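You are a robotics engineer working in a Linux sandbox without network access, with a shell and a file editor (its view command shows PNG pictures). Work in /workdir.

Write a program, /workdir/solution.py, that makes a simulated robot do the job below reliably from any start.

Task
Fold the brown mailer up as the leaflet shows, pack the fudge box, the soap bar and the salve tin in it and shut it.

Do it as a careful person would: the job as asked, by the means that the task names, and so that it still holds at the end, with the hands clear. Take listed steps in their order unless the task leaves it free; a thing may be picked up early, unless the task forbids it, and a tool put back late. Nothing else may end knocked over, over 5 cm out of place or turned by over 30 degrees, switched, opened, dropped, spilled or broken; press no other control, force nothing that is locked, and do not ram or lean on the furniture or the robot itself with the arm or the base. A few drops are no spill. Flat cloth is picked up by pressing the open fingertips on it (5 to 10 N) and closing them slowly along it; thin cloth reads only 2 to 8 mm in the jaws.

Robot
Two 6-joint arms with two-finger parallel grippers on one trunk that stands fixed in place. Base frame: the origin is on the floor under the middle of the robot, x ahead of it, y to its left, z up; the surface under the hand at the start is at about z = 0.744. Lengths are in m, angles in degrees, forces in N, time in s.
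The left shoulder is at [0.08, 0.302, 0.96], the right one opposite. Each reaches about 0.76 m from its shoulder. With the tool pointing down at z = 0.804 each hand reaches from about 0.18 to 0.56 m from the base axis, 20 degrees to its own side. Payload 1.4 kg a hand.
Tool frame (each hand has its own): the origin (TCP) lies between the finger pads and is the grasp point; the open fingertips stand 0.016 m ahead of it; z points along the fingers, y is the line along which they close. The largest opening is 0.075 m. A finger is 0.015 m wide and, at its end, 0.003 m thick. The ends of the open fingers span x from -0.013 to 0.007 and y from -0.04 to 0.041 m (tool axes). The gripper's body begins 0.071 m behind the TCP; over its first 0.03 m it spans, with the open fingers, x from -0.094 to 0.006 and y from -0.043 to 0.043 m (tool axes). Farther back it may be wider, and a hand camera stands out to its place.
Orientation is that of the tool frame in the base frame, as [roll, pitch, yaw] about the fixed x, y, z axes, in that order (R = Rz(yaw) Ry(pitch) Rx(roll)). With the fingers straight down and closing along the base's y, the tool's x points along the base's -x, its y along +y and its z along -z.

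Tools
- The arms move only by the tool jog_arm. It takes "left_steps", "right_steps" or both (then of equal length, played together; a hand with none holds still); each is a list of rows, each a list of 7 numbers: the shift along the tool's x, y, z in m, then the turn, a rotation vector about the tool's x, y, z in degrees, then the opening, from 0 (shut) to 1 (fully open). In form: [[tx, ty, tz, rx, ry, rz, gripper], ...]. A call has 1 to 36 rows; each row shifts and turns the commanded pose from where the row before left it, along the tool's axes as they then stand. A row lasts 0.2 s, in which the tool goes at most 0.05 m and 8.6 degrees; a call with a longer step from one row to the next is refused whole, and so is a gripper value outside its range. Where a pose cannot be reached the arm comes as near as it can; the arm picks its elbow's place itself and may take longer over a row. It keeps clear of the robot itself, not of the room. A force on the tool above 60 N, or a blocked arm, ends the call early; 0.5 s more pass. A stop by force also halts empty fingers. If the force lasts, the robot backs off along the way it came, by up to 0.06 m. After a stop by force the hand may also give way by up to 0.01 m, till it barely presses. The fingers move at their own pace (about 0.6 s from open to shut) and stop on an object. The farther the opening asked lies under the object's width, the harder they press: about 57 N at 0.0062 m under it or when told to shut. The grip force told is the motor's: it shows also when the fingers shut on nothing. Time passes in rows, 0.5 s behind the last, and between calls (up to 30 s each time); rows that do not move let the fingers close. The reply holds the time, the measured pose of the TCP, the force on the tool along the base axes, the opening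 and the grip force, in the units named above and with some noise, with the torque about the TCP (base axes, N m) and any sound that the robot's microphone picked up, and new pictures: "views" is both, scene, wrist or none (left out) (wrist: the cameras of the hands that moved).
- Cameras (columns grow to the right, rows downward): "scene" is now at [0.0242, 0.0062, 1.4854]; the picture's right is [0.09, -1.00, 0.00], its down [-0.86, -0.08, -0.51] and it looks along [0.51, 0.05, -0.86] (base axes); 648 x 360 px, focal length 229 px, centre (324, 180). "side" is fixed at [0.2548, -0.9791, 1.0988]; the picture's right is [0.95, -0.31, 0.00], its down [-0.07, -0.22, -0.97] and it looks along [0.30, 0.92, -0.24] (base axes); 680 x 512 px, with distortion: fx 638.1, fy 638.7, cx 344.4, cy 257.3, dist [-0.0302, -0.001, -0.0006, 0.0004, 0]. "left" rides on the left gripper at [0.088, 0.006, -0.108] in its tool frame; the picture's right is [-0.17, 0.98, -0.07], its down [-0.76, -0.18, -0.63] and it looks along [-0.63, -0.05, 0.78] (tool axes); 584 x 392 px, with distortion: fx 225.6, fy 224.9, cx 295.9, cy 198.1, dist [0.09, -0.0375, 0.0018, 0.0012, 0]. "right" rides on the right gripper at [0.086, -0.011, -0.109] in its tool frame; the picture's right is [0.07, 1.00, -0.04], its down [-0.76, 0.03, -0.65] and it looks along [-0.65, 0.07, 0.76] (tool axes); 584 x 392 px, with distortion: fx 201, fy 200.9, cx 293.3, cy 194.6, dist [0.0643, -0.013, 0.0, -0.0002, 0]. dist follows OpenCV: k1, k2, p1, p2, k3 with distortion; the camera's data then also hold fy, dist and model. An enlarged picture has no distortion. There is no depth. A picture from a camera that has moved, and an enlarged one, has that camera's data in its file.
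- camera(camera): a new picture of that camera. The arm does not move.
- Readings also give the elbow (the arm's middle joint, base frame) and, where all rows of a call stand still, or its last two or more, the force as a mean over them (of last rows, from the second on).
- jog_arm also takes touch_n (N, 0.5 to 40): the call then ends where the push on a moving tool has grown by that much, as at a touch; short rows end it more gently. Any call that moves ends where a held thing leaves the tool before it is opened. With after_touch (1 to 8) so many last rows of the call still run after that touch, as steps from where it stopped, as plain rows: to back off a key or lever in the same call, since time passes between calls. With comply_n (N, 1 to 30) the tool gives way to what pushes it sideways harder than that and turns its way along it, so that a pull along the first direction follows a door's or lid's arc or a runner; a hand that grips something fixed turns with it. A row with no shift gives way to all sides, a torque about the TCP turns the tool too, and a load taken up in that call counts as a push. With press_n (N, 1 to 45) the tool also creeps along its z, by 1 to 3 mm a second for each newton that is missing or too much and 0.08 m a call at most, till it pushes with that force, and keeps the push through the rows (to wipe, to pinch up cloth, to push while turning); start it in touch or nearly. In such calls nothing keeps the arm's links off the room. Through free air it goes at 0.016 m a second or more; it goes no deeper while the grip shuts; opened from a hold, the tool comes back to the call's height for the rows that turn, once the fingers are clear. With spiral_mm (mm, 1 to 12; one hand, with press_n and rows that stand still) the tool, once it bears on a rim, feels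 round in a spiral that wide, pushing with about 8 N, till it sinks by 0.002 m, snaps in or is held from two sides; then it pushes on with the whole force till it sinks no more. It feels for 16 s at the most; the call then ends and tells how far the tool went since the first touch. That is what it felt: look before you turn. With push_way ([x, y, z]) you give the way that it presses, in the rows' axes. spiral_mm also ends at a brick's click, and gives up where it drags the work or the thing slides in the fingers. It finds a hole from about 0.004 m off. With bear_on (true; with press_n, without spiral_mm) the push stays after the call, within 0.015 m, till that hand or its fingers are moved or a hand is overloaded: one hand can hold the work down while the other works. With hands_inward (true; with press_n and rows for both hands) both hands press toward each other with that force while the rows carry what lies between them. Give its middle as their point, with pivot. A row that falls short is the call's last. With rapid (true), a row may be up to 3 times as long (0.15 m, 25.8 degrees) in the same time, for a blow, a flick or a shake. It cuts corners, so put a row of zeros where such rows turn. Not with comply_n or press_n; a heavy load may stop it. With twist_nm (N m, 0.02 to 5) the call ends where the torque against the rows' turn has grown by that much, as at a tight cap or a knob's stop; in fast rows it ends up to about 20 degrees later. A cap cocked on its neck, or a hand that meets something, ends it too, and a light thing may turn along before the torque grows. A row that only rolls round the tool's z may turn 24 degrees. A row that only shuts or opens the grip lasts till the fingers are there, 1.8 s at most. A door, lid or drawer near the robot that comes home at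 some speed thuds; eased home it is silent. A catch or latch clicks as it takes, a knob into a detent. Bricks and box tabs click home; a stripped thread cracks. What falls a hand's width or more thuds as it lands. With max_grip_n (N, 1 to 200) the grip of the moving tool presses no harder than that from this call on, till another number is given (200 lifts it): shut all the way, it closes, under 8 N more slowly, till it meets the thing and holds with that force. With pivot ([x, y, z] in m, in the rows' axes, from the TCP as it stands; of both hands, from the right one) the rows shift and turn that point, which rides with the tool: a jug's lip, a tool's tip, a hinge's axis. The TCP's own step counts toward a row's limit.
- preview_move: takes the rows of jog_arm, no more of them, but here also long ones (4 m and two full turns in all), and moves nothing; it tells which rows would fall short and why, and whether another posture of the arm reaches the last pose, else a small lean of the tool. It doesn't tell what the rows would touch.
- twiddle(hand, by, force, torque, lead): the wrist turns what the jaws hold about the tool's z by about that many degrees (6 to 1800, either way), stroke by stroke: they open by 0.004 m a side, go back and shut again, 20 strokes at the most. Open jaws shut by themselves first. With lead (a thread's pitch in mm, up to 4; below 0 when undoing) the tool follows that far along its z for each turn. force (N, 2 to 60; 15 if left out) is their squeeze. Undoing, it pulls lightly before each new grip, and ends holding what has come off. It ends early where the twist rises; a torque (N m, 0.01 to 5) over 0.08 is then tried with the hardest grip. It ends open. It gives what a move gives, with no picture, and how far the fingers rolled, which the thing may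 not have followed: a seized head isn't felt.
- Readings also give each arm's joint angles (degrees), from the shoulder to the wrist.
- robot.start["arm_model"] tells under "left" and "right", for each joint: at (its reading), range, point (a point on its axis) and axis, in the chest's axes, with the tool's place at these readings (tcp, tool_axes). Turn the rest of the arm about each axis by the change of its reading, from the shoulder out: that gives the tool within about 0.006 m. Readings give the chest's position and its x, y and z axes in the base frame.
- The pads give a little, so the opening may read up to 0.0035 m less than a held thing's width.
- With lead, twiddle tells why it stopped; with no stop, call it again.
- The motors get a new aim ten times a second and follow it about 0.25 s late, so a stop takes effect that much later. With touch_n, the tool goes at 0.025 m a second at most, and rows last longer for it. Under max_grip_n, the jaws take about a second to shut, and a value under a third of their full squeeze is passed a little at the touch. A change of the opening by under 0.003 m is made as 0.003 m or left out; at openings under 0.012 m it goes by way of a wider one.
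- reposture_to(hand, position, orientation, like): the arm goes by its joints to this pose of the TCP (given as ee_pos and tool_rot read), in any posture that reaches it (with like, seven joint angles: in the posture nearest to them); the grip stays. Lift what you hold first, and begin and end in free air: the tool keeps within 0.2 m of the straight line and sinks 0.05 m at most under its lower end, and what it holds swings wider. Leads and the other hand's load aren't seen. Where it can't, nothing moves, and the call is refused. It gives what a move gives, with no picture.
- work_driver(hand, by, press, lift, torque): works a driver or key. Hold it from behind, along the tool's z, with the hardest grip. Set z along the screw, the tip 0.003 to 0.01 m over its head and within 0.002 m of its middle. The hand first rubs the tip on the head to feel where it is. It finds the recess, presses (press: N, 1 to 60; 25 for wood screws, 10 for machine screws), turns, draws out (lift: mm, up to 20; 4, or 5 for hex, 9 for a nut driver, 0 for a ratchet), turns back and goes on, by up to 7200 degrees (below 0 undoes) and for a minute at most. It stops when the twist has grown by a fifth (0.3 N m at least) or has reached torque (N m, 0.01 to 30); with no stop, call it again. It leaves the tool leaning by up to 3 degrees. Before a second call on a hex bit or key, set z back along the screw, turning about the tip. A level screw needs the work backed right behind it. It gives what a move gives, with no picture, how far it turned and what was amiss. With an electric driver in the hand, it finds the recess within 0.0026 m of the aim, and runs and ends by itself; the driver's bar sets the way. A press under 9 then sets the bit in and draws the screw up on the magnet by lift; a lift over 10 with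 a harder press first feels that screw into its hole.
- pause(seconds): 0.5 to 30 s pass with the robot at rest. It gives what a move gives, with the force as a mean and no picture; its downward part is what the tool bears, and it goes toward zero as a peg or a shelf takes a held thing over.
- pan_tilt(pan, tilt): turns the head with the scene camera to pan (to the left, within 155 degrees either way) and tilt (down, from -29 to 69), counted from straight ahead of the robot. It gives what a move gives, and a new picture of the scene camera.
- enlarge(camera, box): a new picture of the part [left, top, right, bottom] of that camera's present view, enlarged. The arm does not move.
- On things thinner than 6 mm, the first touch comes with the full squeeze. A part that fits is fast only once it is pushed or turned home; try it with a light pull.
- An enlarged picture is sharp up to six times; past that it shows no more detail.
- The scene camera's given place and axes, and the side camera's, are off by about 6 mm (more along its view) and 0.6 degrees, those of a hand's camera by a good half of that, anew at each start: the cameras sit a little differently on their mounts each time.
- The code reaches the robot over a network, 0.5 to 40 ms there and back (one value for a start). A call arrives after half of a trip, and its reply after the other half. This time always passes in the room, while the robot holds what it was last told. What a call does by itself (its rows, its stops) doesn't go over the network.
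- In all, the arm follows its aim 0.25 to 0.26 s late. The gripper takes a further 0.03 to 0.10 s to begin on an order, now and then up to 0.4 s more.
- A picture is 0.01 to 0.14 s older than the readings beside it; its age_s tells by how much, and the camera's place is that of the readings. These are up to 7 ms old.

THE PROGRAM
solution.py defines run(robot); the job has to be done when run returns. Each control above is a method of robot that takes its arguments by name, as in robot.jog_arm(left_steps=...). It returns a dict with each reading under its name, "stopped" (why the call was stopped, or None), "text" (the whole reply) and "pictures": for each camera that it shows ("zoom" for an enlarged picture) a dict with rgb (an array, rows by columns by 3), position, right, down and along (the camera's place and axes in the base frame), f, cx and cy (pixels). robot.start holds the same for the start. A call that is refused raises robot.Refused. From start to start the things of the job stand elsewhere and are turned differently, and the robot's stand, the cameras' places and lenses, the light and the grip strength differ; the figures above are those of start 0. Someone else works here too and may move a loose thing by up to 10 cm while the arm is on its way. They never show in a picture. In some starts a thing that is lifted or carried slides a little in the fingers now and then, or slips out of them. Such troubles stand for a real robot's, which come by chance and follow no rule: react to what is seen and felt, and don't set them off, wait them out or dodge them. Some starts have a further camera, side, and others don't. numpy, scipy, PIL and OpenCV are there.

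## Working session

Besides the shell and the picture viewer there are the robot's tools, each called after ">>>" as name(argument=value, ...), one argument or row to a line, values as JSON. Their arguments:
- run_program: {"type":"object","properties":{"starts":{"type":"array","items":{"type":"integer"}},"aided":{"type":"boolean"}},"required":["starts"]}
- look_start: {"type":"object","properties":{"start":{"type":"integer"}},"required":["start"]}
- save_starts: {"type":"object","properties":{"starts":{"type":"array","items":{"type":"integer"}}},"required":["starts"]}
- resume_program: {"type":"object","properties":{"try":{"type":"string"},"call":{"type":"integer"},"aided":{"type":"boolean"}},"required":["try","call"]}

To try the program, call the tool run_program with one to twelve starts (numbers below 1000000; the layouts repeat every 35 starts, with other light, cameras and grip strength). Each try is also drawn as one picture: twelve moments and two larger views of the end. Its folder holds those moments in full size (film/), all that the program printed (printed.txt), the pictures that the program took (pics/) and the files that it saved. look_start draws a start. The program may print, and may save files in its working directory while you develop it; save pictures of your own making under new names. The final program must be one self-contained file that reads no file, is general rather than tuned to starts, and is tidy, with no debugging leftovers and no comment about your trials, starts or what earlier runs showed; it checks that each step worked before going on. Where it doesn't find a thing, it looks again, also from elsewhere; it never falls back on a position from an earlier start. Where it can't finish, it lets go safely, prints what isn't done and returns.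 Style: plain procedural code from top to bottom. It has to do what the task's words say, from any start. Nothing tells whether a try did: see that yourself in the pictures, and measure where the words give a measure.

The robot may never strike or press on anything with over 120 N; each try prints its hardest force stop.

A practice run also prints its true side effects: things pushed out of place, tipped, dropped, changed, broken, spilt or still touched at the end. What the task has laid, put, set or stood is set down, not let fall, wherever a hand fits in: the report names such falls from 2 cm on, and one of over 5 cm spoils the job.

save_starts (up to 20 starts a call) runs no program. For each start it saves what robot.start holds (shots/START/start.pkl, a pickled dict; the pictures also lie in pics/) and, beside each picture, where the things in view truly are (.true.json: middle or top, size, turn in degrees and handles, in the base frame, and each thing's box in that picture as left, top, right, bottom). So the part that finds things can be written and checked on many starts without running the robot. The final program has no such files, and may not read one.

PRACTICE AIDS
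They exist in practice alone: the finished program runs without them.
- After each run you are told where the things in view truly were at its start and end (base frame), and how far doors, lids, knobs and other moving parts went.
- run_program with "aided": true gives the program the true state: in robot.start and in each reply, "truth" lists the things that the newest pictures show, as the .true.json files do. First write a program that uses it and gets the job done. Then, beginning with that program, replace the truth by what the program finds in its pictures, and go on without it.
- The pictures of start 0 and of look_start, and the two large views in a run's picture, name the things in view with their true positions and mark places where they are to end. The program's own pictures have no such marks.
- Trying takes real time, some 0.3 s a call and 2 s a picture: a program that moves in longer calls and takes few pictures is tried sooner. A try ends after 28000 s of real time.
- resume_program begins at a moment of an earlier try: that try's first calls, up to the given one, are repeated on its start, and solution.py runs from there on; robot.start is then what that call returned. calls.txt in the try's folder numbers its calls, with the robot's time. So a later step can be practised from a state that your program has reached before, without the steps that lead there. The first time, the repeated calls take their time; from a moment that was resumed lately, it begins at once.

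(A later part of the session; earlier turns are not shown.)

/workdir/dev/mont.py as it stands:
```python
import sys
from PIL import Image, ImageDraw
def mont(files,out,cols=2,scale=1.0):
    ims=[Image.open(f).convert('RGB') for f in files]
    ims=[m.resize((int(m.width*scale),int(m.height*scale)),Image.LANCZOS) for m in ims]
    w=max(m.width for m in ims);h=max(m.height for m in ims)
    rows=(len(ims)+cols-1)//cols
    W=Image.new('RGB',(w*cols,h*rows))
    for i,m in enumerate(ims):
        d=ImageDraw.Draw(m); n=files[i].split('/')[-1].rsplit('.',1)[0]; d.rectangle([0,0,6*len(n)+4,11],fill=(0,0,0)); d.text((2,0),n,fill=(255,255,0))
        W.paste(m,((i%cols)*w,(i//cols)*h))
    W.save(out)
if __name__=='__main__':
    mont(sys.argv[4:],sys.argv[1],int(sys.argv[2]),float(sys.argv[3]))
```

```bash
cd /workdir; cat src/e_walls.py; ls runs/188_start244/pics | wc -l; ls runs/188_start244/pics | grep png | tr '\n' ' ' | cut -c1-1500
```

```text
# ---------------------------------------------------------------- folding

def way(x, y, z):
    """A direction in the mailer's frame, as one in the room."""
    return state['mailer'][:3, :3] @ (x, y, z)


def leaning(across, along, camera):
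    """Tool axes: the fingers point down, but by so many degrees toward the mailer's x and y."""
    return axes(way(sin(across), cos(across) * sin(along), -cos(across) * cos(along)), x=way(*camera, 0))


def crease_frame(name, along):
    """A frame on a crease of the floor: x points along the flat flap, away from the floor, and z up."""
    panel = PANELS[name]
    return state['mailer'] @ pose(panel['crease'] + np.abs(panel['axis']) * along / 1000, axes(Z, y=-panel['axis']))


def polar(radius, angle, behind=0.0):
    """In a crease's frame, the point so far out on a flap that is folded by the angle, and so far behind it."""
    return np.array([radius * cos(angle) + behind * sin(angle), 0, radius * sin(angle) - behind * cos(angle)])


def backed(T, far):
    """A tool pose, drawn back along the fingers by so many mm."""
    return T @ pose(mm(0, 0, -far))


def press_on(hand, T, newtons, gap=0, floor=85):
    """Hold the mailer down with the fingertips. Far from the shoulder they lean out, so that the elbow stays bent."""
    tip = carry(T, TIP)
    for _ in range(12):
        if true_angles(hand, T)[2] < 42:
            T = about(tip, np.cross(tip - (0.06, 0.3 * SIDE[hand], 0), Z), 1) @ T
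    travel({hand: backed(T, floor / -T[2, 2])}, floor=floor, gap=gap)
    move({hand: [stop(backed(T, 12)), stop(backed(T, 4))]}, speed=0.15)
    move({hand: [stop(backed(T, 3)), stop(T), stop(T, force=4 * T[:3, 2]), stop(T, force=3 * T[:3, 2] - 4 * Z),
                 stop(T, force=-newtons * Z)]})


def let_go(*hands):
    """Hands stop pressing, draw back till they are higher than the walls, and stand by."""
    paths = {}
    for hand in hands:
        aim, back = state[hand]['aim'], backed(state[hand]['aim']['pose'], 90)
        low = max(0, 85 - 1000 * (carry(back, TIP)[2] - state['table']))
        paths[hand] = [dict(aim, force=0.15 * aim['force']), stop(aim['pose']), stop(back), stop(raised(back, low))]
    move(paths, speed=0.15)
    stand_by(*hands)


def work(hand, path, **options):
    """One hand goes through its stops while the other, which holds the mailer, braces as far as its friction allows."""
    hold = state[OTHER[hand]]['aim']
    pushes = np.array([s['force'] for s in path]) * (1, 1, 0)
    shares = np.minimum(0.75, 0.28 * abs(hold['force'][2]) / (np.linalg.norm(pushes, axis=1, keepdims=True) + 0.01))
    return move({hand: path, OTHER[hand]: [dict(hold, force=hold['force'] * Z - push) for push in shares * pushes]}, **options)


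def felt(hand):
    """Where the working part of a hand is, with the links bent by the force that it exerts."""
    aim, q = state[hand]['aim'], true_angles(hand, tool_pose(hand))
    frames = links(hand, q)
    bent = FLEX * np.degrees(torques(hand, frames, carry(frames[-1], aim['part']), aim['force']) / STIFFNESS)
    return carry(state[hand]['base'] @ links(hand, q - bent)[-1], aim['part'])


def lag(hand):
    """The way from where the working part of a hand is to where it should be."""
    return carry(state[hand]['aim']['pose'], state[hand]['aim']['part']) - felt(hand)


def steer(hand, path, size):
    """Work along a path a few stops at a time, and each time push by as much more as the hand lags."""
    extra = np.zeros(3)
    for i in range(0, len(path), size):
        work(hand, [dict(s, force=s['force'] + extra) for s in path[i:i + size]])
        extra = np.clip(extra + 110 * lag(hand), -4, 4)


def pad(R, toward, gap):
    """The end of the pad of that finger which lies toward a direction."""
    return TIP + mm(0, np.sign(R[:, 1] @ toward) * gap / 2, 0)


def pushed_to(hand, frame):
    """The angle of a flap that the hand is pushing, and how many mm from its crease."""
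    x, _, z = carry(inverse(frame), felt(hand))
    return np.degrees(np.arctan2(z, x)), 1000 * np.hypot(x, z)


def lift_flap(hand, flap, top, tool):
    """Start a flat flap's fold: a fingertip is pushed against its cut edge and takes it along by friction."""
    frame, length = flap['frame'], flap['reach'](0)
    need = 1000 * flap['moment'] / length

    def touch(place, force=(0, 0, 0), angle=0):
        R = tool(angle)
        part = pad(R, frame[:3, 0], 75)
        return stop(tool_at(carry(frame, mm(*place)), R, part), 75, frame[:3, :3] @ force, part)

    def arc(angle, along, across, tilt):
        return touch(polar(length, angle, 1.5), polar(-along, min(angle, 1.2 * top + 5), -across), tilt)

    above = touch((length + 16, 0, 50))
    travel({hand: above['pose']}, floor=50, gap=75)
    for push in 2.5 + need * np.array([2, 2.6, 3.2, 2.3]):
        move({hand: [above] + [touch((length + 16, 0, z)) for z in (12, 5, 1, -3, -6)]}, speed=0.1)
        work(hand, [touch((length + 16 - 6 * f, 0, -1.5), (-f, 0, -4)) for f in (1, 2)]
             + [touch((length, 0, -1.5), (-f, 0, -5)) for f in np.linspace(3, push, 5)]
             + [arc(a, push, need * a / 9, a) for a in (0, 5)])
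        aim, reached, radius = 5, 0, pushed_to(hand, frame)[1]
        while reached < top - 5 and aim < top + 35 and radius > length - 15:
            steps = np.arange(min(1.2 * (top - reached), 9 if reached else 99), 0, -7)[::-1]
            work(hand, [arc(aim + a, push, need, reached + 0.7 * a) for a in steps], wait=0.6)
            aim, (reached, radius) = aim + steps[-1], pushed_to(hand, frame)
            where(hand, f'{aim:.0f} {reached:.0f}')
        if reached < top + 30:
            work(hand, [arc(aim - u * (aim - 0.6 * reached), push * (1 - u), need * (1 - u), top) for u in (0.25, 0.5, 0.75, 1)]
                 + [touch(polar(length, 0.6 * reached, 1.5) + (15, 0, 0), angle=top)])
            return True
        work(hand, [stop(raised(tool_pose(hand), 40))])
    return False


def push_flap(flap, angle, load=1.0, clear=0.0):
    """The stop at which shut fingers, reaching behind a flap's edge, hold it folded by the angle."""
    frame, depth, R = flap['frame'], flap['depth'], flap['tool'](angle)
    tilt = np.degrees(np.arctan2(-R[:, 2] @ frame[:3, 0], -R[2, 2]))
    up = depth if angle + tilt < 98 else 0
    part = pad(R, -frame[:3, 0], 4 + 0.3 * up) - mm(0, 0, up)
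    radius = flap['reach'](angle) - depth + up
    need = load * 1000 * flap['moment'] / radius
    slant = max(85 - angle - tilt, np.interp(angle, (95, 120, 145, 165), (0, 22, 22, 3)))
    return stop(tool_at(carry(frame, mm(*polar(radius, angle, 1.5) + clear * X)), R, part), 0,
                frame[:3, :3] @ polar(-need * sin(slant) / cos(slant), angle, -need), part)


def scoop_flap(hand, flap, top, now=12):
    """Shut fingers go down beside a flap that stands off the table, get under its edge and push it over."""
    low = max(np.degrees((flap['depth'] + 1.5) / flap['reach'](0)), now - 15, 3)
    beside = push_flap(flap, low, 0, 21)
    move({hand: [stop(raised(beside['pose'], 38))]})
    set_gap(hand, 0)
    move({hand: [stop(raised(beside['pose'], 8)), beside, beside, push_flap(flap, low, 0)]})
    work(hand, [push_flap(flap, a, np.clip((a - now + 12) / 30, 0, 1)) for a in np.arange(top, low, -6)[::-1]])


def crush_wall(hand, wall, top):
    """Press a wall down to an angle and keep it there a while, so that it springs back no farther than upright."""
    load, kept = 2.4, 0
    work(hand, [push_flap(wall, a, np.interp(a, (134, 150), (1.1, load))) for a in np.linspace(136, top, 6)])
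    for _ in range(20):
        short = top - pushed_to(hand, wall['frame'])[0]
        load, kept = np.clip(load + np.clip(0.15 * short, -1, 0.6), 1.5, 8.5), kept + (short < 2.5)
        if kept <= 5:
            work(hand, [push_flap(wall, top, load)], wait=0.4)
    some('front','back','lid','tuck')
    work(hand, [push_flap({**wall, 'reach': lambda a: wall['reach'](top)}, a, np.interp(a, (90, 135, 160), (0, 0.6, 2)))
                for a in range(top - 5, 62, -5)])


def fold_front_wall():
    for _ in range(5):
        now = state['folds']['front wall']
        if now > 84:
            return
        wall = {'frame': crease_frame('front wall', 20), 'moment': 0.25, 'depth': 14,
                'reach': lambda a: 64.6, 'tool': lambda a: leaning(0, np.interp(a, (90, 150), (30, 15)), (-1, 0))}
        press_on('left', tool_at(on(10, 30, 3), leaning(0, -45, (-1, 0))), 26)
        travel({'right': tool_at(on(20, -120, 70), wall['tool'](0))}, floor=60)
        if now > 11 or lift_flap('right', wall, 42, lambda a: leaning(0, np.clip(a, 6, 30), (-1, 0))):
            some('front wall')
            scoop_flap('right', wall, 130, max(now, 12))
            crush_wall('right', wall, 156)
        let_go(*HANDS)
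        observe({'front wall': 93, 'left front ear': -40, 'right front ear': -40})
    require(False, 'the front wall does not stay up')


def raise_back_wall():
    """Flat fingers get under the tuck flap, bring the lid and the back wall up by it, and slide down to the wall."""
    frame = crease_frame('back wall', 0)
    x, _, z = 1000 * carry(inverse(frame) @ panel_poses(state['mailer'], state['folds'])['tuck'], mm(0, 296.7, 1.5))
    edge, now = np.hypot(x, z), state['folds']['back wall']
    if sum(folds_of('back wall', 'lid', 'tuck').values()) > 30:
        track = [(1, 184), (4, 176), (9, 168), (20, 165), (90, 165), (110, 150)]
    else:
        track = [(1, edge - 8), (4, edge - 14), (9, edge - 24), (14, edge - 36), (20, edge - 43), (32, edge - 38),
                 (90, edge - 38), (110, 160)]
    track += [(122, 110), (133, 54)]
    wall = {'frame': frame, 'moment': 0.24, 'depth': 0, 'reach': lambda a: np.interp(a, *zip(*track)),
            'tool': lambda a: leaning(np.interp(a, (0, 40, 100, 135), (15, 35, 35, 8)),
                                      -np.interp(a, (1, 10, 30, 128, 150), (48, 58, 58, 22, 15)), (-1, 0))}
    angles = [a for a in (1, 4, 9, 14, *range(20, 99, 6), *range(103, 134, 3)) if a > now - 14]
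    first = push_flap(wall, angles[0], 0, max(28, x + 20 - wall['reach'](angles[0])))
    travel({'left': pose(way(0, 0.002 * max(0, now - 10), 0.04)) @ first['pose']}, floor=45)
    set_gap('left', 0)
    work('left', [first, first] + [push_flap(wall, a, np.clip((a - now) / 40, 0, 1)) for a in angles])
    crush_wall('left', wall, 155)


def fold_back_wall():
    for _ in range(6):
        if state['folds']['back wall'] > 84:
            return
        if astray(wall_place()) > 2.5:
            shift_mailer(wall_place())
        folds = state['folds']
        if 4 * folds['back wall'] + 3 * folds['lid'] + folds['tuck'] < 14:
            press_on('right', tool_at(on(10, 150, 3), leaning(5, 40, (-1, 0))), 22, floor=90)
            lift_flap('left', {'frame': crease_frame('tuck', 0), 'reach': lambda a: 58.1, 'moment': 0.25}, 42,
                      lambda a: leaning(0, -np.clip(a, 6, 30), (-1, 0)))
            lift_off(*HANDS)
            stand_by(*HANDS)
            observe({'tuck': 20})
        press_on('right', tool_at(on(209, -15, 3), leaning(4, 23, (-0.18, -1))), 30, gap=38, floor=90)
        raise_back_wall()
        let_go(*HANDS)
        observe({'back wall': 90, 'left back ear': -20, 'right back ear': -20, 'lid': -2})
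    require(False, 'the back wall does not stay up')


def shift_mailer(goal):
    """Take the mailer by its front wall and slide it to a pose. The side that overhangs the table is tipped up."""
    grip = panel_poses(np.eye(4), state['folds'])['front wall'] @ tool_at(mm(25, -103, 1.5), axes(Y, x=-X))
    tipped = about(mm(236, 0, 0), Y, 4) @ grip
    travel({'right': backed(state['mailer'] @ grip, 50)}, floor=90, gap=30)
    move({'right': [stop(state['mailer'] @ grip)]}, speed=0.1)
    set_gap('right', 0, max_grip_n=40)
    move({'right': [stop(between(state['mailer'], goal, u) @ tipped) for u in np.linspace(0, 1, 6)] + [stop(goal @ grip)]},
         speed=0.1, spin=30)
    set_gap('right', 30, max_grip_n=200)
    move({'right': [stop(backed(goal @ grip, 50))]}, speed=0.1)
    state['mailer'] = goal
    stand_by('right')
    observe(folds_of('ear'))


def behind(name, spot, angle, newtons, R, clear=0):
    """The stop at which shut fingertips, behind a spot of a flap, hold it folded by the angle."""
    P = panel_poses(state['mailer'], {**state['folds'], name: angle})[name]
    return stop(tool_at(carry(P, mm(*spot, -3 - clear)), R), 0, newtons * P[:3, 2])


def from_side(hand, forward, lean, roll):
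    """Tool axes that lean out to the hand's side of the mailer, swung toward its front and rolled about the fingers."""
    out = way(ACROSS[hand] * cos(forward), -sin(forward), 0)
    z = -out * sin(lean) - Z * cos(lean)
    return turn(z, ACROSS[hand] * roll) @ axes(z, x=out)


def fold_ear(hand, end, top):
    s, name = ACROSS[hand], f'{hand} {end} ear'
    spot, now = (s * 140, ALONG[end] * 74), state['folds'][name]
    now = now if now > 50 else -abs(now)
    stances = {'front': ((-20, 60, -3), (55, 46, 45), (64, 57, 3)), 'back': ((8, 16, 47), (55, 55, 52), (90, 87, 97))}[end]

    def at(angle, newtons=0.0, clear=0):
        return behind(name, spot, angle, newtons, from_side(hand, *[np.interp(angle, (-45, 45, 140), v) for v in stances]), clear)

    first, last = at(now, clear=27), at(55)
    outside = pose(way(s * 0.045, 0, 0.01))
    travel({hand: pose(way(s * 0.04, 0, 0.04)) @ first['pose']}, floor=65, gap=0)
    work(hand, [stop(pose(way(s * 0.02, 0, 0.01)) @ first['pose']), first]
         + [at(a, 1.7 * min(1, (a - now) / 40)) for a in np.linspace(now, top, 18)], wait=4)
    some(hand + ' ' + end, 't wall', 'k wall')
    work(hand, [at(a) for a in np.linspace(top - 10, 55, 7)]
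         + [stop(outside @ last['pose']), stop(raised(outside @ last['pose'], 50))])
248
000_left.png 000_right.png 000_scene.png 000_side.png 004_scene.png 005_zoom.png 008_left.png 010_left.png 012_left.png 015_left.png 017_left.png 019_left.png 022_left.png 024_left.png 027_left.png 029_left.png 031_left.png 034_left.png 036_scene.png 037_zoom.png 040_right.png 042_right.png 044_right.png 047_right.png 049_right.png 051_right.png 054_right.png 056_right.png 058_right.png 061_right.png 063_right.png 066_right.png 068_scene.png 069_zoom.png 070_scene.png 072_scene.png 073_zoom.png 075_scene.png 076_zoom.png 078_scene.png 079_zoom.png 082_left.png 094_scene.png 095_zoom.png 098_left.png 158_scene.png 159_zoom.png 160_zoom.png 161_scene.png 162_zoom.png 171_scene.png 172_zoom.png 182_scene.png 183_zoom.png 192_scene.png 193_zoom.png 200_scene.png 201_zoom.png 207_scene.png 208_zoom.png 236_scene.png 237_zoom.png 249_scene.png 250_zoom.png 267_scene.png 268_zoom.png 285_scene.png 286_zoom.png 287_scene.png 288_zoom.png 289_scene.png 290_zoom.png 307_scene.png 308_zoom.png 309_scene.png 310_zoom.png 311_scene.png 312_zoom.png 329_scene.png 330_zoom.png 331_scene.png 332_zoom.png 333_scene.png 334_zoom.png 351_scene.png 352_zoom.png 353_scene.png 354_zoom.png 355_scene.png 356_zoom.png 373_scene.png 374_zoom.png 375_scene.png 376_zoom.png 377_scene.png 378_zoom.png 386_scene.png 387_zoom.png 404_scene.png 405_zoom.png 422_scene.png 423_zoom.png 439_scene.png 440_zoom.png 456_scene.png 457_zoom.png 473_scene.png 474_zoom.png 490_scene.png 491_zoom.png 499_scene.png 50
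```

View /workdir/runs/188_start244/film.png

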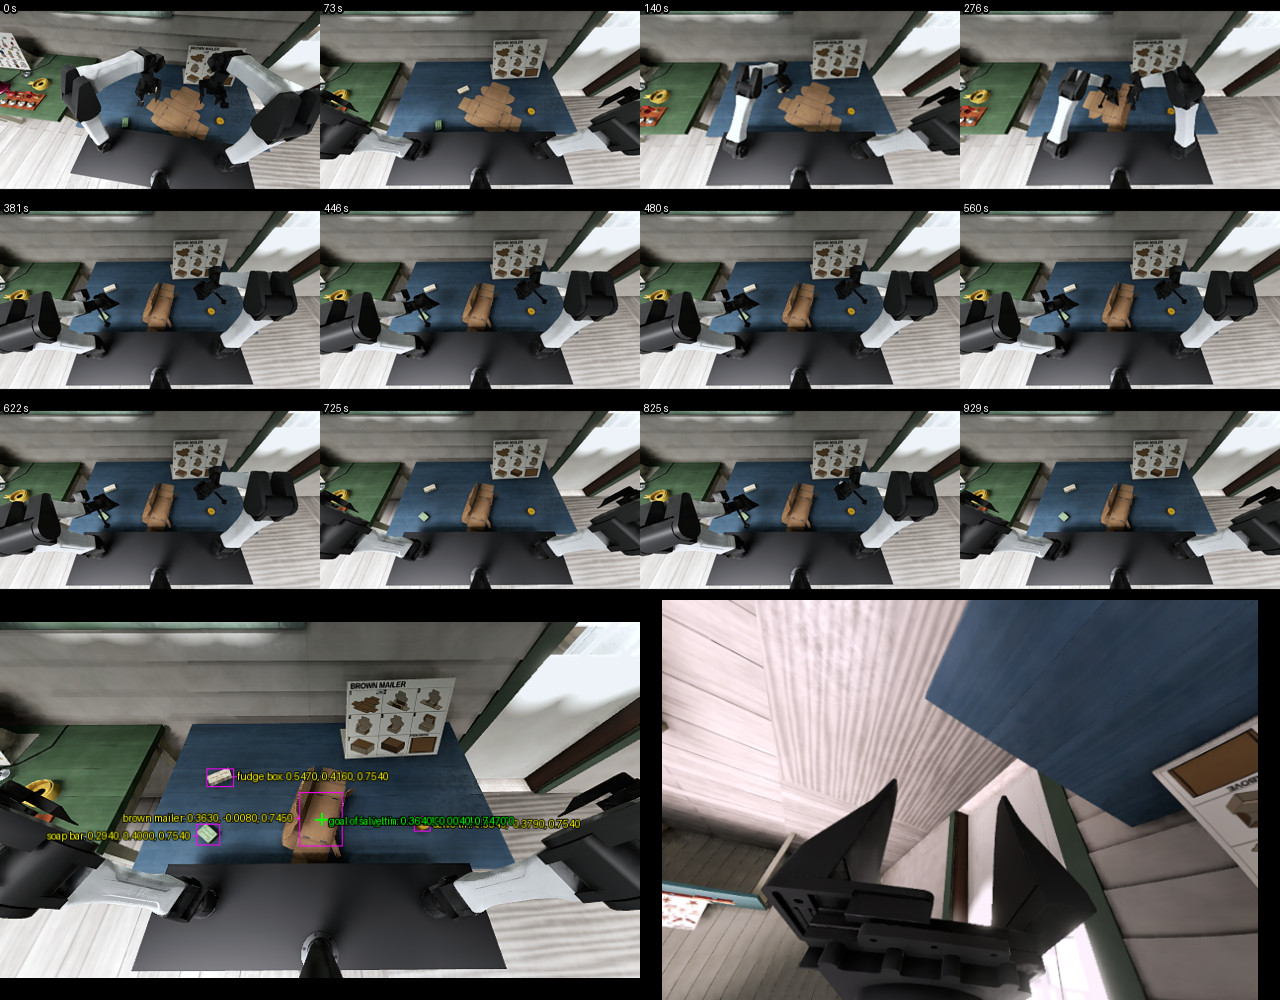

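```bash
cd /workdir && d=runs/188_start244/pics; python3 dev/mont.py pics/m.png 3 0.7 $d/237_zoom.png $d/250_zoom.png $d/268_zoom.png $d/286_zoom.png $d/308_zoom.png $d/405_zoom.png; ls runs/188_start244/film; cat src/b_observe.py | sed -n '/^def fit_mailer/,$p'
```

```text
00_0s.png
01_73s.png
02_140s.png
03_276s.png
04_381s.png
05_446s.png
06_480s.png
07_560s.png
08_622s.png
09_725s.png
10_825s.png
11_929s.png
def fit_mailer(picture, camera, expected, locked):
    """The pose and the folds that best cover the card in a picture and meet its cut edges, and how well they do."""
    card, cut = cue_maps(picture, camera)
    old = np.array([0, 0, 0] + [state['folds'][name] for name in JOINTS])
    hoped = np.array([0, 0, 0] + [expected.get(name, state['folds'][name]) for name in JOINTS])
    firmness = np.array([1, 1, 2] + [(1.5 if name in expected else 6) * (5 if name == 'lid' else 1) for name in JOINTS])
    moves = {name: move * (name not in locked) for name, move in zip(['x', 'y', 'yaw'] + JOINTS, np.eye(len(old)))}

    def shape(v):
        return state['mailer'] @ pose(mm(v[0], v[1], 0), turn(Z, v[2] / 2)), dict(zip(JOINTS, v[3:]))

    def score(v):
        poses = panel_poses(*shape(v))
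        points, shown = edges_in_view(camera, poses)
        edges = cv2.remap(cut, pixels(picture, camera, points)[None].astype(np.float32), None, cv2.INTER_LINEAR)[0]
        under_table = sum(min(0, angle) for name, angle in zip(JOINTS, v[3:]) if PANELS[name]['parent'] == 'floor')
        return card[covered(picture, camera, poses)].sum() + 12 * edges @ shown + 50 * under_table - firmness @ np.hypot(v - hoped, 2)

    values = max((climb(score, v, list(moves.values())[:3], (32, 12, 4, 1.5)) for v in (old, hoped)), key=score)
    sides = [(moves[hand + ' outer wall'], moves[hand + ' inner wall']) for hand in HANDS if hand + ' outer wall' in expected]
    for outer, inner in sides:
        values = max([values] + [values + outer * (a - values @ outer) + inner * (b - values @ inner)
                                 for a in range(0, 91, 10) for b in range(0, 141, 20)], key=score)
    for name in [name for name in moves if name in expected and moves[name].any()] * 2:
        move = moves[name]
        low, high = sorted((old @ move, hoped @ move))
        angles = np.arange(-52 if 'ear' in name else low - 20, high + 21, 4 if 'ear' in name else 2)
        values = max([values] + [values + move * (a - values @ move) for a in angles], key=score)
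    paired = [moves['back wall'] - 1.5 * moves['lid'] + 0.5 * moves['tuck'], moves['lid'] - 2 * moves['tuck'],
              moves['y'] + 0.4 * moves['back wall'] - moves['front wall']] + [outer - 2 * inner for outer, inner in sides]
    place, folds = shape(climb(score, values, list(moves.values()) + paired, (8, 4, 2, 1, 0.5)))
    return place, folds, np.mean(card[covered(picture, camera, panel_poses(place, folds))] > -0.5)


def seek_mailer(picture, camera, folds):
    """The rough pose of a mailer that has been moved far, by sliding its shape over a picture at every turn."""
    card, found = cue_maps(picture, camera)[0], []
    middle = pixels(picture, camera, on(0, 0, 0)).astype(int)
    spots = table_grid(CELL)[(distance_to(on(0, 0, 0)) < 0.25) & (state['inside'] > 0)]
    for yaw in range(-90, 91, 6):
        place = state['mailer'] @ pose(axes=turn(Z, yaw))
        shape = covered(picture, camera, panel_poses(place, folds)).astype(np.float32)
        fits = cv2.filter2D(card, -1, shape, anchor=middle.tolist(), borderType=cv2.BORDER_CONSTANT)
        fits = cv2.remap(fits, pixels(picture, camera, spots)[None].astype(np.float32), None, cv2.INTER_LINEAR)[0]
        found.append((fits.max(), pose(spots[fits.argmax()], place[:3, :3])))
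    return max(found, key=lambda entry: entry[0])[1]


def observe(expected):
    """See where the mailer is and how it is folded, after a step that should have set the expected folds."""
    before = state['mailer']
    for attempt in range(4):
        scene = scene_picture()
        if attempt == 2:
            state['mailer'] = before
            state['mailer'] = seek_mailer(*scene, {**state['folds'], **expected})
        if attempt == 3:
            expected = {**state['folds'], **expected}
        place, folds, match = fit_mailer(*close_up(on(0, 30, 60), 0.22), expected, state['locked'])
        jumped, state['mailer'] = astray(place) > 3, place
        if match > (0.93 if attempt == 3 else 0.96) and not jumped:
            state['folds'] = folds
            return
    state['mailer'] = before
    require(False, 'the mailer is not as it should be')


def folds_of(*words):
    """The present folds of the panels that have one of the words in their name."""
    return {name: angle for name, angle in state['folds'].items() if any(word in name for word in words)}
```

View /workdir/pics/m.png

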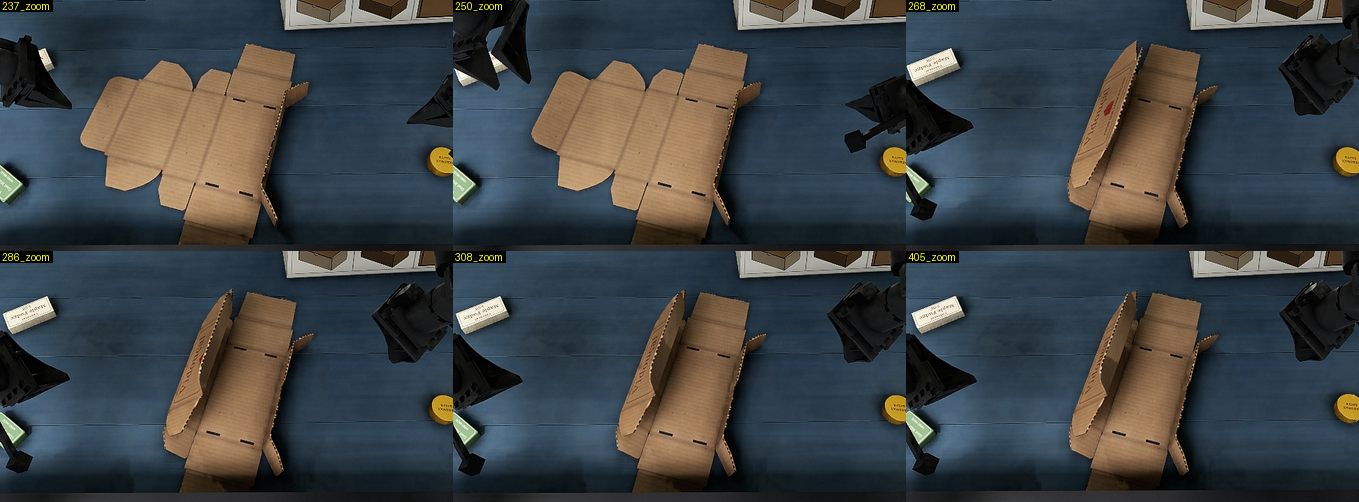

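```bash
cd /workdir && python3 - <<'E'
import cv2,numpy as np
d='runs/188_start244/'
ims=[cv2.resize(cv2.imread(d+'pics/%d_zoom.png'%n)[40:350,200:470],None,fx=2,fy=2,interpolation=cv2.INTER_CUBIC) for n in (268,286)]
cv2.imwrite('pics/m.png',np.hstack(ims))
E
sed -n '249,288p' runs/188_start244/calls.txt | awk '{printf "%s:%s:%s ", $1,$2,$4}'; echo; grep -h "fold_back_wall" runs/185_start*/log.txt runs/171_start*/log.txt runs/162_start*/log.txt | grep "bw=" | cut -c1-140 | head -40; cat dev/t_roll.py | head -40
```

```text
249:376.7:jog_arm 250:379.3:jog_arm 251:381.1:jog_arm 252:381.1:camera 253:381.1:enlarge 254:381.9:camera 255:381.9:enlarge 256:382.6:camera 257:383.1:enlarge 258:385.9:jog_arm 259:387.3:jog_arm 260:389.5:jog_arm 261:391.2:jog_arm 262:392.4:jog_arm 263:397.4:jog_arm 264:399.1:jog_arm 265:400.3:jog_arm 266:401.4:jog_arm 267:402.6:jog_arm 268:403.8:jog_arm 269:404.9:jog_arm 270:409.1:jog_arm 271:411.7:jog_arm 272:413.4:jog_arm 273:413.5:camera 274:413.5:enlarge 275:414.2:camera 276:414.2:enlarge 277:414.9:camera 278:415.5:enlarge 279:418.3:jog_arm 280:419.6:jog_arm 281:421.8:jog_arm 282:423.5:jog_arm 283:424.7:jog_arm 284:429.7:jog_arm 285:431.6:jog_arm 286:432.8:jog_arm 287:433.9:jog_arm 288:435.1:jog_arm 
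fold_back_wall 200 t=266 moved -1,-2,0.8 fw=82 bw=97 l=-4 t=19 lbe=-2 rbe=5 | err -0.4,-1.4,0.4 true lbe=-40
fold_back_wall 194 t=256 moved 0,-3,1.0 fw=82 bw=96 l=-2 lbe=-2 lw=-2 rbe=-40 | err -1.0,-1.4,0.3 true lbe=-40
fold_back_wall 267 t=377 moved -4,-11,3.8 bw=88 lbe=-12 rbe=-20 | err -1.9,0.1,0.2 true 
fold_back_wall 262 t=368 moved -1,-2,0.8 fw=82 bw=91 lbe=-22 rbe=10 match 0.98 | err -1.0,-0.8,0.2 true rwt=-0
fold_back_wall 277 t=378 moved 0,-1,0.0 bw=94 l=-4 lbe=-40 rbe=8 | err 0.0,-0.2,0.2 true 
fold_back_wall 213 t=286 moved 0,-1,0.5 fw=83 bw=96 l=-2 lbe=-2 lw=-2 rbe=-18 rw=12 | err -0.3,-1.8,0.6 true lbe=-40
fold_back_wall 228 t=319 moved 2,-1,-0.5 bw=93 l=-4 lbe=-34 lw=1 rbe=11 | err 1.0,-1.7,-0.5 true 
fold_back_wall 189 t=238 moved -2,-0,0.0 fw=80 bw=96 l=-2 lbe=-42 rbe=-40 | err -2.2,-0.6,-0.0 true 
fold_back_wall 293 t=397 moved 2,-0,0.0 bw=93 l=-4 lbe=-38 rbe=9 | err 0.8,0.5,0.0 true bw=96 l=-8
fold_back_wall 263 t=348 moved -0,-1,-0.0 fw=80 bw=95 l=-1 lbe=-30 rbe=-30 | err 0.2,-0.5,-0.1 true 
fold_back_wall 189 t=251 moved -1,-2,0.2 fw=82 bw=97 l=-2 lbe=-3 lw=-2 rbe=-38 | err -0.9,-1.6,0.4 true lbe=-38
fold_back_wall 253 t=359 moved 0,-1,0.2 bw=93 l=1 t=26 lbe=-34 rbe=-20 | err -0.5,-1.1,0.3 true 
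fold_back_wall 197 t=276 moved -1,-3,0.7 fw=84 bw=95 l=-3 lbe=-46 rbe=-2 | err -1.1,-3.7,0.8 true lbe=-40
fold_back_wall 178 t=239 moved -1,1,0.5 fw=82 bw=98 l=-4 lbe=-42 rbe=-20 | err -1.7,0.4,0.5 true 
fold_back_wall 204 t=278 moved -5,-2,0.5 fw=84 bw=95 l=-2 lbe=-2 lw=-4 rbe=8 rw=12 match 0.96 | err -6.3,-2.8,0.5 true lbe=-40 lw=-0 rfe=-41
fold_back_wall 213 t=266 moved -1,-3,0.7 fw=82 bw=97 l=-4 lfe=-38 lbe=-2 low=22 lw=-2 rbe=-40 | err -1.4,-1.7,0.6 true lbe=-41
fold_back_wall 275 t=354 moved -0,0,0.2 fw=81 bw=97 l=-3 lbe=-42 rbe=-40 | err 0.0,0.5,0.1 true 
fold_back_wall 199 t=263 moved -6,-5,1.5 fw=85 bw=95 l=-2 t=24 lbe=-6 lw=-6 rbe=6 rw=3 | err -6.2,-5.3,1.4 true fw=82 t=20 lbe=-40 lw=-0
fold_back_wall 201 t=274 moved 0,-5,2.8 fw=80 bw=92 l=-2 lbe=-18 rbe=10 | err -0.6,-0.4,-0.1 true 
fold_back_wall 178 t=242 moved -0,-3,1.5 fw=84 bw=92 t=11 lbe=-27 rfe=-40 rbe=10 | err -2.2,-3.2,0.8 true t=18 lbe=-18
fold_back_wall 249 t=340 moved -1,-1,-0.2 fw=80 bw=97 l=-4 lbe=-2 rbe=-43 | err -0.4,-0.2,-0.1 true lbe=-42
fold_back_wall 285 t=388 moved -1,-1,-0.0 fw=82 bw=97 l=-2 lbe=2 rbe=6 | err -0.2,-0.5,0.2 true lbe=-42
fold_back_wall 228 t=311 moved -2,-5,1.5 fw=82 bw=92 lbe=-21 rbe=-20 | err 0.2,-0.3,0.1 true 
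fold_back_wall 210 t=292 moved -2,-5,2.8 fw=86 bw=92 l=-2 lbe=-16 rbe=10 | err -0.5,0.2,-0.0 true 
fold_back_wall 223 t=301 moved -2,-2,0.8 fw=84 bw=96 t=18 lbe=-3 rbe=-38 | err -1.8,-1.3,0.4 true lbe=-38
fold_back_wall 243 t=330 moved -2,-2,1.0 fw=82 bw=96 lbe=-34 lw=-1 rbe=-29 riw=4 match 0.98 | err -2.5,-0.2,0.4 true lbe=-30 riw=0
fold_back_wall 191 t=255 moved 0,0,0.3 fw=81 bw=98 l=-2 lbe=-2 lw=-2 rbe=-40 | err -1.2,-0.3,0.4 true lbe=-38
fold_back_wall 217 t=294 moved -0,-1,0.0 bw=92 l=-3 lbe=-36 rbe=8 match 0.98 | err -1.1,-1.1,0.1 true l=-6
fold_back_wall 218 t=285 moved -1,-2,0.5 fw=82 bw=96 l=-2 lbe=-2 low=22 liw=4 lw=-3 rbe=-41 | err -1.3,-2.3,0.5 true lbe=-41
fold_back_wall 209 t=282 moved -1,-3,0.8 fw=84 bw=96 l=-4 t=25 lbe=-48 rbe=2 | err -1.3,-3.7,0.8 true lbe=-40
fold_back_wall 192 t=265 moved 0,0,0.5 fw=82 bw=98 l=-5 t=21 lbe=-41 rbe=-2 | err -0.7,-0.1,0.2 true 
fold_back_wall 216 t=285 moved -3,-2,0.5 fw=82 bw=96 l=-4 lbe=-2 rbe=-36 match 0.97 | err -2.5,-1.3,0.5 true lbe=-36
fold_back_wall 191 t=259 moved 1,-1,-0.0 fw=82 bw=96 l=-2 lbe=-42 rbe=-44 | err 0.4,-0.7,-0.2 true 
fold_back_wall 230 t=279 moved -3,-4,1.0 fw=84 bw=95 l=-4 t=22 lbe=-5 low=41 lw=-4 rbe=5 match 0.98 | err -3.7,-4.1,1.0 true lbe=-40 lw=-0
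fold_back_wall 240 t=322 moved -2,-1,0.7 fw=82 bw=97 l=-4 low=8 rbe=-2 | err -3.0,-1.1,0.4 true lbe=-42
fold_back_wall 230 t=313 moved 2,-1,0.8 fw=81 bw=95 l=-2 lbe=-40 low=14 rbe=-40 | err -0.1,-1.2,0.3 true 
def slow(n=2):
    global work
    _w=work
    def work(hand,path,**o):
        for i in range(0,len(path),n):
            _w(hand,path[i:i+n],**(o if i+n>=len(path) else {k:v for k,v in o.items() if k!='wait'})); brief(hand)
    return _w
def brief(hand):
    a=state[hand]['aim']; fr=inverse(crease_frame(hand+' outer wall',0)); R=a['pose'][:3,:3]
    p=1000*carry(fr@tool_pose(hand),pad(R,way(-ACROSS[hand],0,0),1000*opening(hand))); e=1000*fr[:3,:3]@lag(hand); g=1000*opening(hand)
    call('camera',camera='scene'); call('camera',camera=hand); f=true_folds()
    print(DEV['n'],f"{p[0]:.0f},{p[2]:.0f} lag {e[0]:.0f},{e[2]:.0f} g{g:.0f}",*[f"{f[hand+' '+k]:.0f}" for k in ('outer wall','wall top','inner wall')],end=' | ')
def t_roll(robot,src,hand='left'):
    global work
    load2(robot,src); look=globals()["look"]=lambda h:None; hold_front(OTHER[hand]); raise_side(hand); w=slow(); roll_side(hand); print(); latch_side(hand); print()
def t_sides(robot,src):
    load2(robot,src); globals()['look']=brief; fold_sides()
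def t_sides(robot,src):
    load2(robot,src); globals()['look']=brief; globals()['some']=lambda *a:None
    try: fold_sides()
    except RuntimeError as e: print('FAILED',e)
def fine(hand,tag=''):
    a=state[hand]['aim']; Mi=inverse(state['mailer']); T=Mi@tool_pose(hand); r=state['reply']
    F=-Mi[:3,:3]@r.get(hand+'_mean force',r[hand+'_force'])
    call('camera',camera='scene'); call('camera',camera=hand); f=true_folds(); o,t,i=[f[hand+' '+k] for k in ('outer wall','wall top','inner wall')]
    tab=polar(65,o)+polar(6.9,o+t)+polar(65.8,o+t+i)+(98.3,0,1.5)
    print(DEV['n'],tag,'tip',np.round(1000*carry(T,TIP)),f"pitch {np.degrees(np.arctan2(T[1,2],-T[2,2])):.0f} tilt {ACROSS[hand]*np.degrees(np.arcsin(T[0,2])):.0f} g{1000*opening(hand):.1f}/{r[hand+"_grasp_force"]:.0f} F",np.round(F),f"{o:.1f} {t:.1f} {i:.1f} tab {tab[0]:.1f},{tab[2]:.1f}")
look=brief
def right_side(robot,src):
    load2(robot,src); state['locked']+=[n for n in JOINTS if 'left' in n and 'wing' not in n]; state['folds'].update(dict.fromkeys(state['locked'],90)); observe(folds_of('ear','k wall'))
def load3(robot,run,stage,n):
    """resume right after the observe that ended at call n"""
    a,b=pickle.load(open(f'/workdir/runs/{run}/S_{stage}.pkl','rb')); state.clear(); state.update(a,robot=robot); DEV.update(b,t0=time.time(),n=n)
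    state.update(pickle.load(open(glob.glob(f'/workdir/runs/{run}/V_{n+1:03d}_*')[0],'rb'))['state'])
def watch(hand='left'):
    _m=globals()['move']
    def move(paths,*a,**k):
        r=_m(paths,*a,**k)
        if hand in paths:
            Mi=inverse(state['mailer']); print(DEV['n'],*np.round(1000*carry(Mi,felt(hand)),1),'F',*np.round(-Mi[:3,:3]@state['reply'][hand+'_force']).astype(int),f"g{1000*opening(hand):.1f}",end=' | ')
```

View /workdir/pics/m.png

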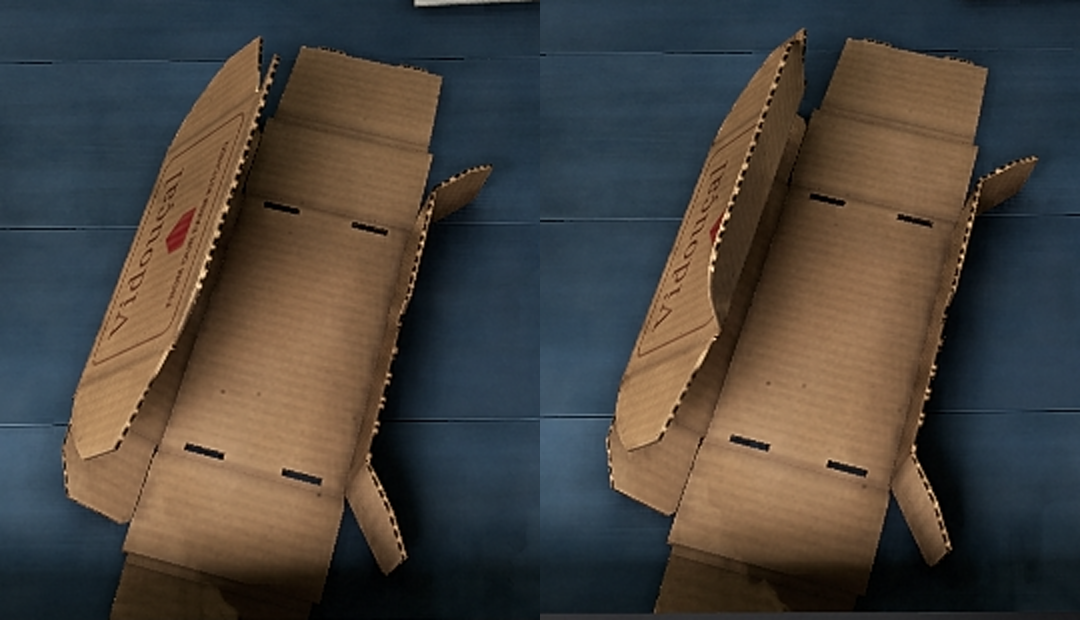

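```bash
cd /workdir && sed -n '203,236p' runs/188_start244/calls.txt | awk '{printf "%s:%s:%s ", $1,$2,$4}'; echo; cat src/f_sides.py; ls runs/188_start238/pics | grep zoom.png | tr '\n' ' ' | sed 's/_zoom.png//g'; echo; grep -c . runs/188_start238/calls.txt; grep -n "reposture" runs/188_start238/calls.txt | tr '\n' ' '
```

```text
203:289.8:jog_arm 204:292.2:jog_arm 205:294.0:jog_arm 206:294.1:camera 207:294.1:enlarge 208:297.8:jog_arm 209:299.4:jog_arm 210:301.4:jog_arm 211:303.1:jog_arm 212:305.1:jog_arm 213:307.4:jog_arm 214:310.2:jog_arm 215:311.8:jog_arm 216:313.9:jog_arm 217:316.5:jog_arm 218:316.5:camera 219:316.6:enlarge 220:320.6:jog_arm 221:322.0:jog_arm 222:324.1:jog_arm 223:326.1:jog_arm 224:327.9:jog_arm 225:334.6:jog_arm 226:336.4:jog_arm 227:337.6:jog_arm 228:338.7:jog_arm 229:339.9:jog_arm 230:341.0:jog_arm 231:342.2:jog_arm 232:346.4:jog_arm 233:348.9:jog_arm 234:350.7:jog_arm 235:350.7:camera 236:350.8:enlarge 


def slide(hand, goal):
    """The hand that grips the front wall brings the mailer to a pose, and bears down on it there."""
    path = [stop(state[hand]['aim']['pose'])]
    if astray(goal) > 0.6:
        path += [stop(between(state['mailer'], goal, u) @ inverse(state['mailer']) @ path[0]['pose']) for u in (0.5, 1, 1)]
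        state['mailer'] = goal
    move({hand: path + [dict(path[-1], force=-24 * Z)]}, speed=0.1, spin=30)
    observe({'front wall': 89})


def hold_front(hand):
    """Grip the front wall near one end, and hold it upright."""
    s = ACROSS[hand]
    upright = tool_at(on(s * 55, -59.5, 40), leaning(-s * 32, 0.7, (s, 0)))
    grip = pose(way(0, -0.05 * cos(state['folds']['front wall']), 0)) @ upright
    travel({hand: backed(grip, 55)}, floor=85, gap=30)
    move({hand: [stop(backed(grip, 8)), stop(grip), stop(upright, 12)]}, speed=0.1, max_grip_n=40)
    set_gap(hand, 0)
    slide(hand, box_place())


def release(hand):
    grip = state[hand]['aim']['pose']
    move({hand: [stop(grip)]})
    set_gap(hand, 30, max_grip_n=200)
    move({hand: [stop(backed(grip, 20)), stop(backed(grip, 70))]}, speed=0.15)
    stand_by(*HANDS)
    observe(folds_of('ear'))


def right_back_wall(hand):
    """Nudge the back wall upright, by a wing of the lid."""
    def at(angle, x=131):
        wing = panel_poses(state['mailer'], {**state['folds'], 'back wall': angle})['lid']
        return stop(tool_at(carry(wing, mm(ACROSS[hand] * x, 186, -6)), from_side(hand, 0, 55, 0)))

    for _ in range(3):
        now = state['folds']['back wall']
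        if now < 85:
            travel({hand: at(now - 11, 175)['pose']}, gap=0)
            work(hand, [at(a) for a in (now - 11, now - 2, 83, 85, 86.5, 87.5, 87.5, 87.5, 81)] + [at(79, 175)], speed=0.08)
            stand_by(hand)
            observe({'back wall': 87})


def set_ears(hand):
    """Fold in those ears of a side that stand out, the back one first, while the other hand holds the front wall."""
    for end, top in (('back', 152), ('front', 148)):
        name = f'{hand} {end} ear'
        near_leaflet = name == 'right back ear' and look_up('room', carry(box_place(), mm(240, 0, 0))) < 0.2
        place = box_place(0.38, -98) if near_leaflet else box_place()
        for more in (0, 4, 8):
            if state['folds'][name] < 84:
                if astray(place) > 1.5:
                    slide(OTHER[hand], place)
                fold_ear(hand, end, top + more)
                stand_by(hand)
                observe({name: 87, 'back wall': state['folds']['back wall']})
        require(state['folds'][name] > 79, f'the {name} does not stay in')


def fold_ears():
    for _ in range(3):
        if astray(box_place()) > 9:
            shift_mailer(box_place(yaw=-70))
    require(astray(box_place()) < 10, 'the mailer cannot be turned toward the robot')
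    for hand in ('right', 'left'):
        hold_front(OTHER[hand])
        set_ears(hand)
        release(OTHER[hand])


ROLL_AT, ROLL_PITCH = 20, 40     # where along a side wall the hand rolls it, and how far it leans off the lid


def rolling_point(fold):
    """In the frame of an upright side's floor crease, where the fingertip is that has folded its inner wall so far."""
    return polar(65, 90) + polar(6.9, np.interp(fold, (30, 130), (102, 170))) + polar(20, 90 + fold, 1.5)


def raise_side(hand):
    """Bend a side up by its edge, then reach deep under it and hold it upright. Returns the inner wall's fold."""
    s, name, rolled = ACROSS[hand], hand + ' outer wall', (hand + ' wall top', hand + ' inner wall')
    side = {'moment': 0.15, 'tool': lambda a: leaning(-s * np.interp(a, (25, 60, 100), (41, 30, 20)),
                                                      np.interp(a, (25, 60), (25, ROLL_PITCH)), (0, -1))}
    for _ in range(7):
        now, bent = state['folds'][name], sum(folds_of(*rolled).values())
        if 2 * now + bent > 70 or bent > 35:
            fold, low, place = np.clip(bent + 10, 28, 80), max(now - 10, 3), state['mailer']
            x, _, z = rolling_point(fold)
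            side.update(frame=crease_frame(name, ROLL_AT), depth=0,
                        reach=lambda a: np.interp(a, (low, low + 6), (150, np.hypot(x, z))))
            travel({hand: tool_at(on(s * 265, ROLL_AT, 90), side['tool'](low))}, floor=70, gap=0)
            scoop_flap(hand, side, heading((x, z)) + 3, low + 15)
            observe({name: 88, **dict.fromkeys(rolled, fold / 2)})
            if state['folds'][name] > 52:
                state['mailer'] = place
                return fold
        else:
            if 2 * now + bent < 24:
                set_ears(hand)
                right_back_wall(hand)
                lift_flap(hand, {'frame': crease_frame(rolled[0], -31), 'reach': lambda a: 72.7, 'moment': 0.17}, 32,
                          lambda a: leaning(-s * np.clip(a, 6, 25), np.interp(a, (3, 31), (4, 15)), (0, -1)))
            else:
                travel({hand: tool_at(on(s * 265, ROLL_AT, 70), side['tool'](0))}, floor=70)
            some(hand)
            side.update(frame=crease_frame(name, ROLL_AT), depth=16, reach=lambda a: np.interp(a, (8, 30), (134, 125)))
            scoop_flap(hand, side, 90, now + 12)
        let_go(hand)
        observe({name: 42, **dict.fromkeys(rolled, 6)})
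    require(False, f'the {name} does not come up')


def side_stop(hand, point, tilt, gap, force=(0, 0, 0), back=0):
    """The stop that puts the inner fingertip on a point, given in the frame of the side's floor crease."""
    frame, R = crease_frame(hand + ' outer wall', ROLL_AT), leaning(-ACROSS[hand] * tilt, ROLL_PITCH + 2, (0, -1))
    part = pad(R, -frame[:3, 0], gap + back)
    return stop(tool_at(carry(frame, mm(*point)), R, part), gap, frame[:3, :3] @ force, part)


def roll_side(hand, start):
    """One finger rolls the inner wall over the ears, close to its crease, while the other keeps the outer wall up."""
    def at(fold, tilt, gap, newtons):
        push = newtons * polar(np.interp(fold, (30, 70, 125, 160), (0, 0.2, 0.3, 0)), 90 + fold, -1)
        return side_stop(hand, rolling_point(fold), tilt, gap, push, np.interp(fold, (70, 110), (5, 0)))

    if start < 50:
        path = [at(start, 12, gap, 3) for gap in range(0, 65, 16)]
    else:   # a wall that has been rolled before is limp, and the outer finger has to stand it up first
        path = [at(start, -8, gap, 0) for gap in range(0, 65, 16)] + [at(start, 28, gap, 0) for gap in range(64, 27, -6)]
    work(hand, path + [at(fold, np.interp(fold, (110, 150), (22, 0)),
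                          np.interp(fold, (85, 120), (max(path[-1]['gap'], 34), 8 - rolling_point(fold)[0])),
                          min(3 + (fold - start) / 10, 5)) for fold in np.arange(160, start, -6)[::-1]], wait=0.2)
    look(hand)
    require(np.linalg.norm(lag(hand)) < 0.02, f'the {hand} inner wall did not go over the ears')


def astride(hand, gap, newtons=0, height=22, tilt=0):
    """The stop at which the fingers stand on both sides of a double wall, and the palm presses toward its top."""
    tip = on(ACROSS[hand] * (95 - max(gap - 10, 0) / 2), ROLL_AT + 9, height)
    return stop(tool_at(tip, leaning(ACROSS[hand] * tilt, 46, (0, -1))), gap, newtons * way(0, 0.06, -1), mm(6, 0, -71))


def pinch_side(hand):
    """Pinch the double wall shut, so that its tabs stand over their slots. The hand rocks to lift them off the floor."""
    wide = 26
    for _ in range(6):
        work(hand, [dict(astride(hand, wide - 6, tilt=tilt), gap=gap) for gap, tilt in ((wide, 4), (wide, 8), (0, 8), (0, 8))]
             + [astride(hand, 0, tilt=4), astride(hand, 0)], wait=0.8, max_grip_n=40)
        look(hand)
        if opening(hand) < 0.01:
            return True
        wide = 1000 * opening(hand) + 8
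    return False


def pry_side(hand, newtons):
    """The stops at which the hand pinches a double wall under its palm, and rocks it so that the inner wall sinks."""
    return [astride(hand, 0, share * newtons, 17, tilt) for share, tilt in ((1, 0), (1, 0), (1, 0), (0, 0), (0, 0), (1, 10))]


def latch_side(hand):
    """The palm presses on the wall while the fingers hold it loosely, then pinch and pry it, till both tabs click."""
    before = state['clicks']
    work(hand, [astride(hand, 24, 1, 44), astride(hand, 27, 2, 32)])
    for loose, newtons in ((10, 26), (9.4, 29), (10.6, 32), (9.7, 32), (10.2, 32)):
        if state['clicks'] >= before + 2 or not pinch_side(hand):
            break
        work(hand, [astride(hand, loose, tilt=1)] * 4 + [astride(hand, loose, 4, 17, 1)])
        for path in ([astride(hand, loose, newtons, 17, 1)], pry_side(hand, newtons),
                     [dict(astride(hand, 0, newtons, 17, 5), gap=18)]):
            if state['clicks'] < before + 2:
                work(hand, path, wait=0.8)
                look(hand)
        work(hand, [astride(hand, 16, 3, 17)])
    if state['clicks'] > before:
        work(hand, pry_side(hand, 26), wait=1.6)
        work(hand, [astride(hand, 16, 3, 17, 5), astride(hand, 16, 3, 17)])
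    free = astride(hand, 26, 0, 26)
    work(hand, [free, free, stop(raised(backed(free['pose'], 40), 45))], max_grip_n=200)
    require(state['clicks'] > before, f'the tabs of the {hand} wall did not click home')


def fold_sides():
    """Each side wall is raised, rolled over the ears and latched."""
    for hand in [hand for hand in HANDS if hand + ' wall top' not in state['locked']]:
        hold_front(OTHER[hand])
        roll_side(hand, raise_side(hand))
        latch_side(hand)
        state['locked'] += [name for name in JOINTS if hand in name and 'wing' not in name]
        state['folds'].update(dict.fromkeys(state['locked'], 90))
        release(OTHER[hand])
        some(hand)
    state['locked'] += ['front wall', 'back wall']
    state['folds'].update(dict.fromkeys(state['locked'], 90))
005 037 069 073 076 079 162 176 178 189 200 209 218 226 233 240 247 253 260 266 273 280 286 292 325 338 358 360 362 371 377 384 391 397 403 410 417 423 429 434 447 454 476 482 489 501 507 514 
491
1:1 0.8 s reposture_to 2:2 1.5 s reposture_to 431:431 656.6 s reposture_to 432:432 657.4 s reposture_to 433:433 658.1 s reposture_to 434:434 658.8 s reposture_to 458:458 700.5 s reposture_to 459:459 701.3 s reposture_to 483:483 742.6 s reposture_to 484:484 743.4 s reposture_to 
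```

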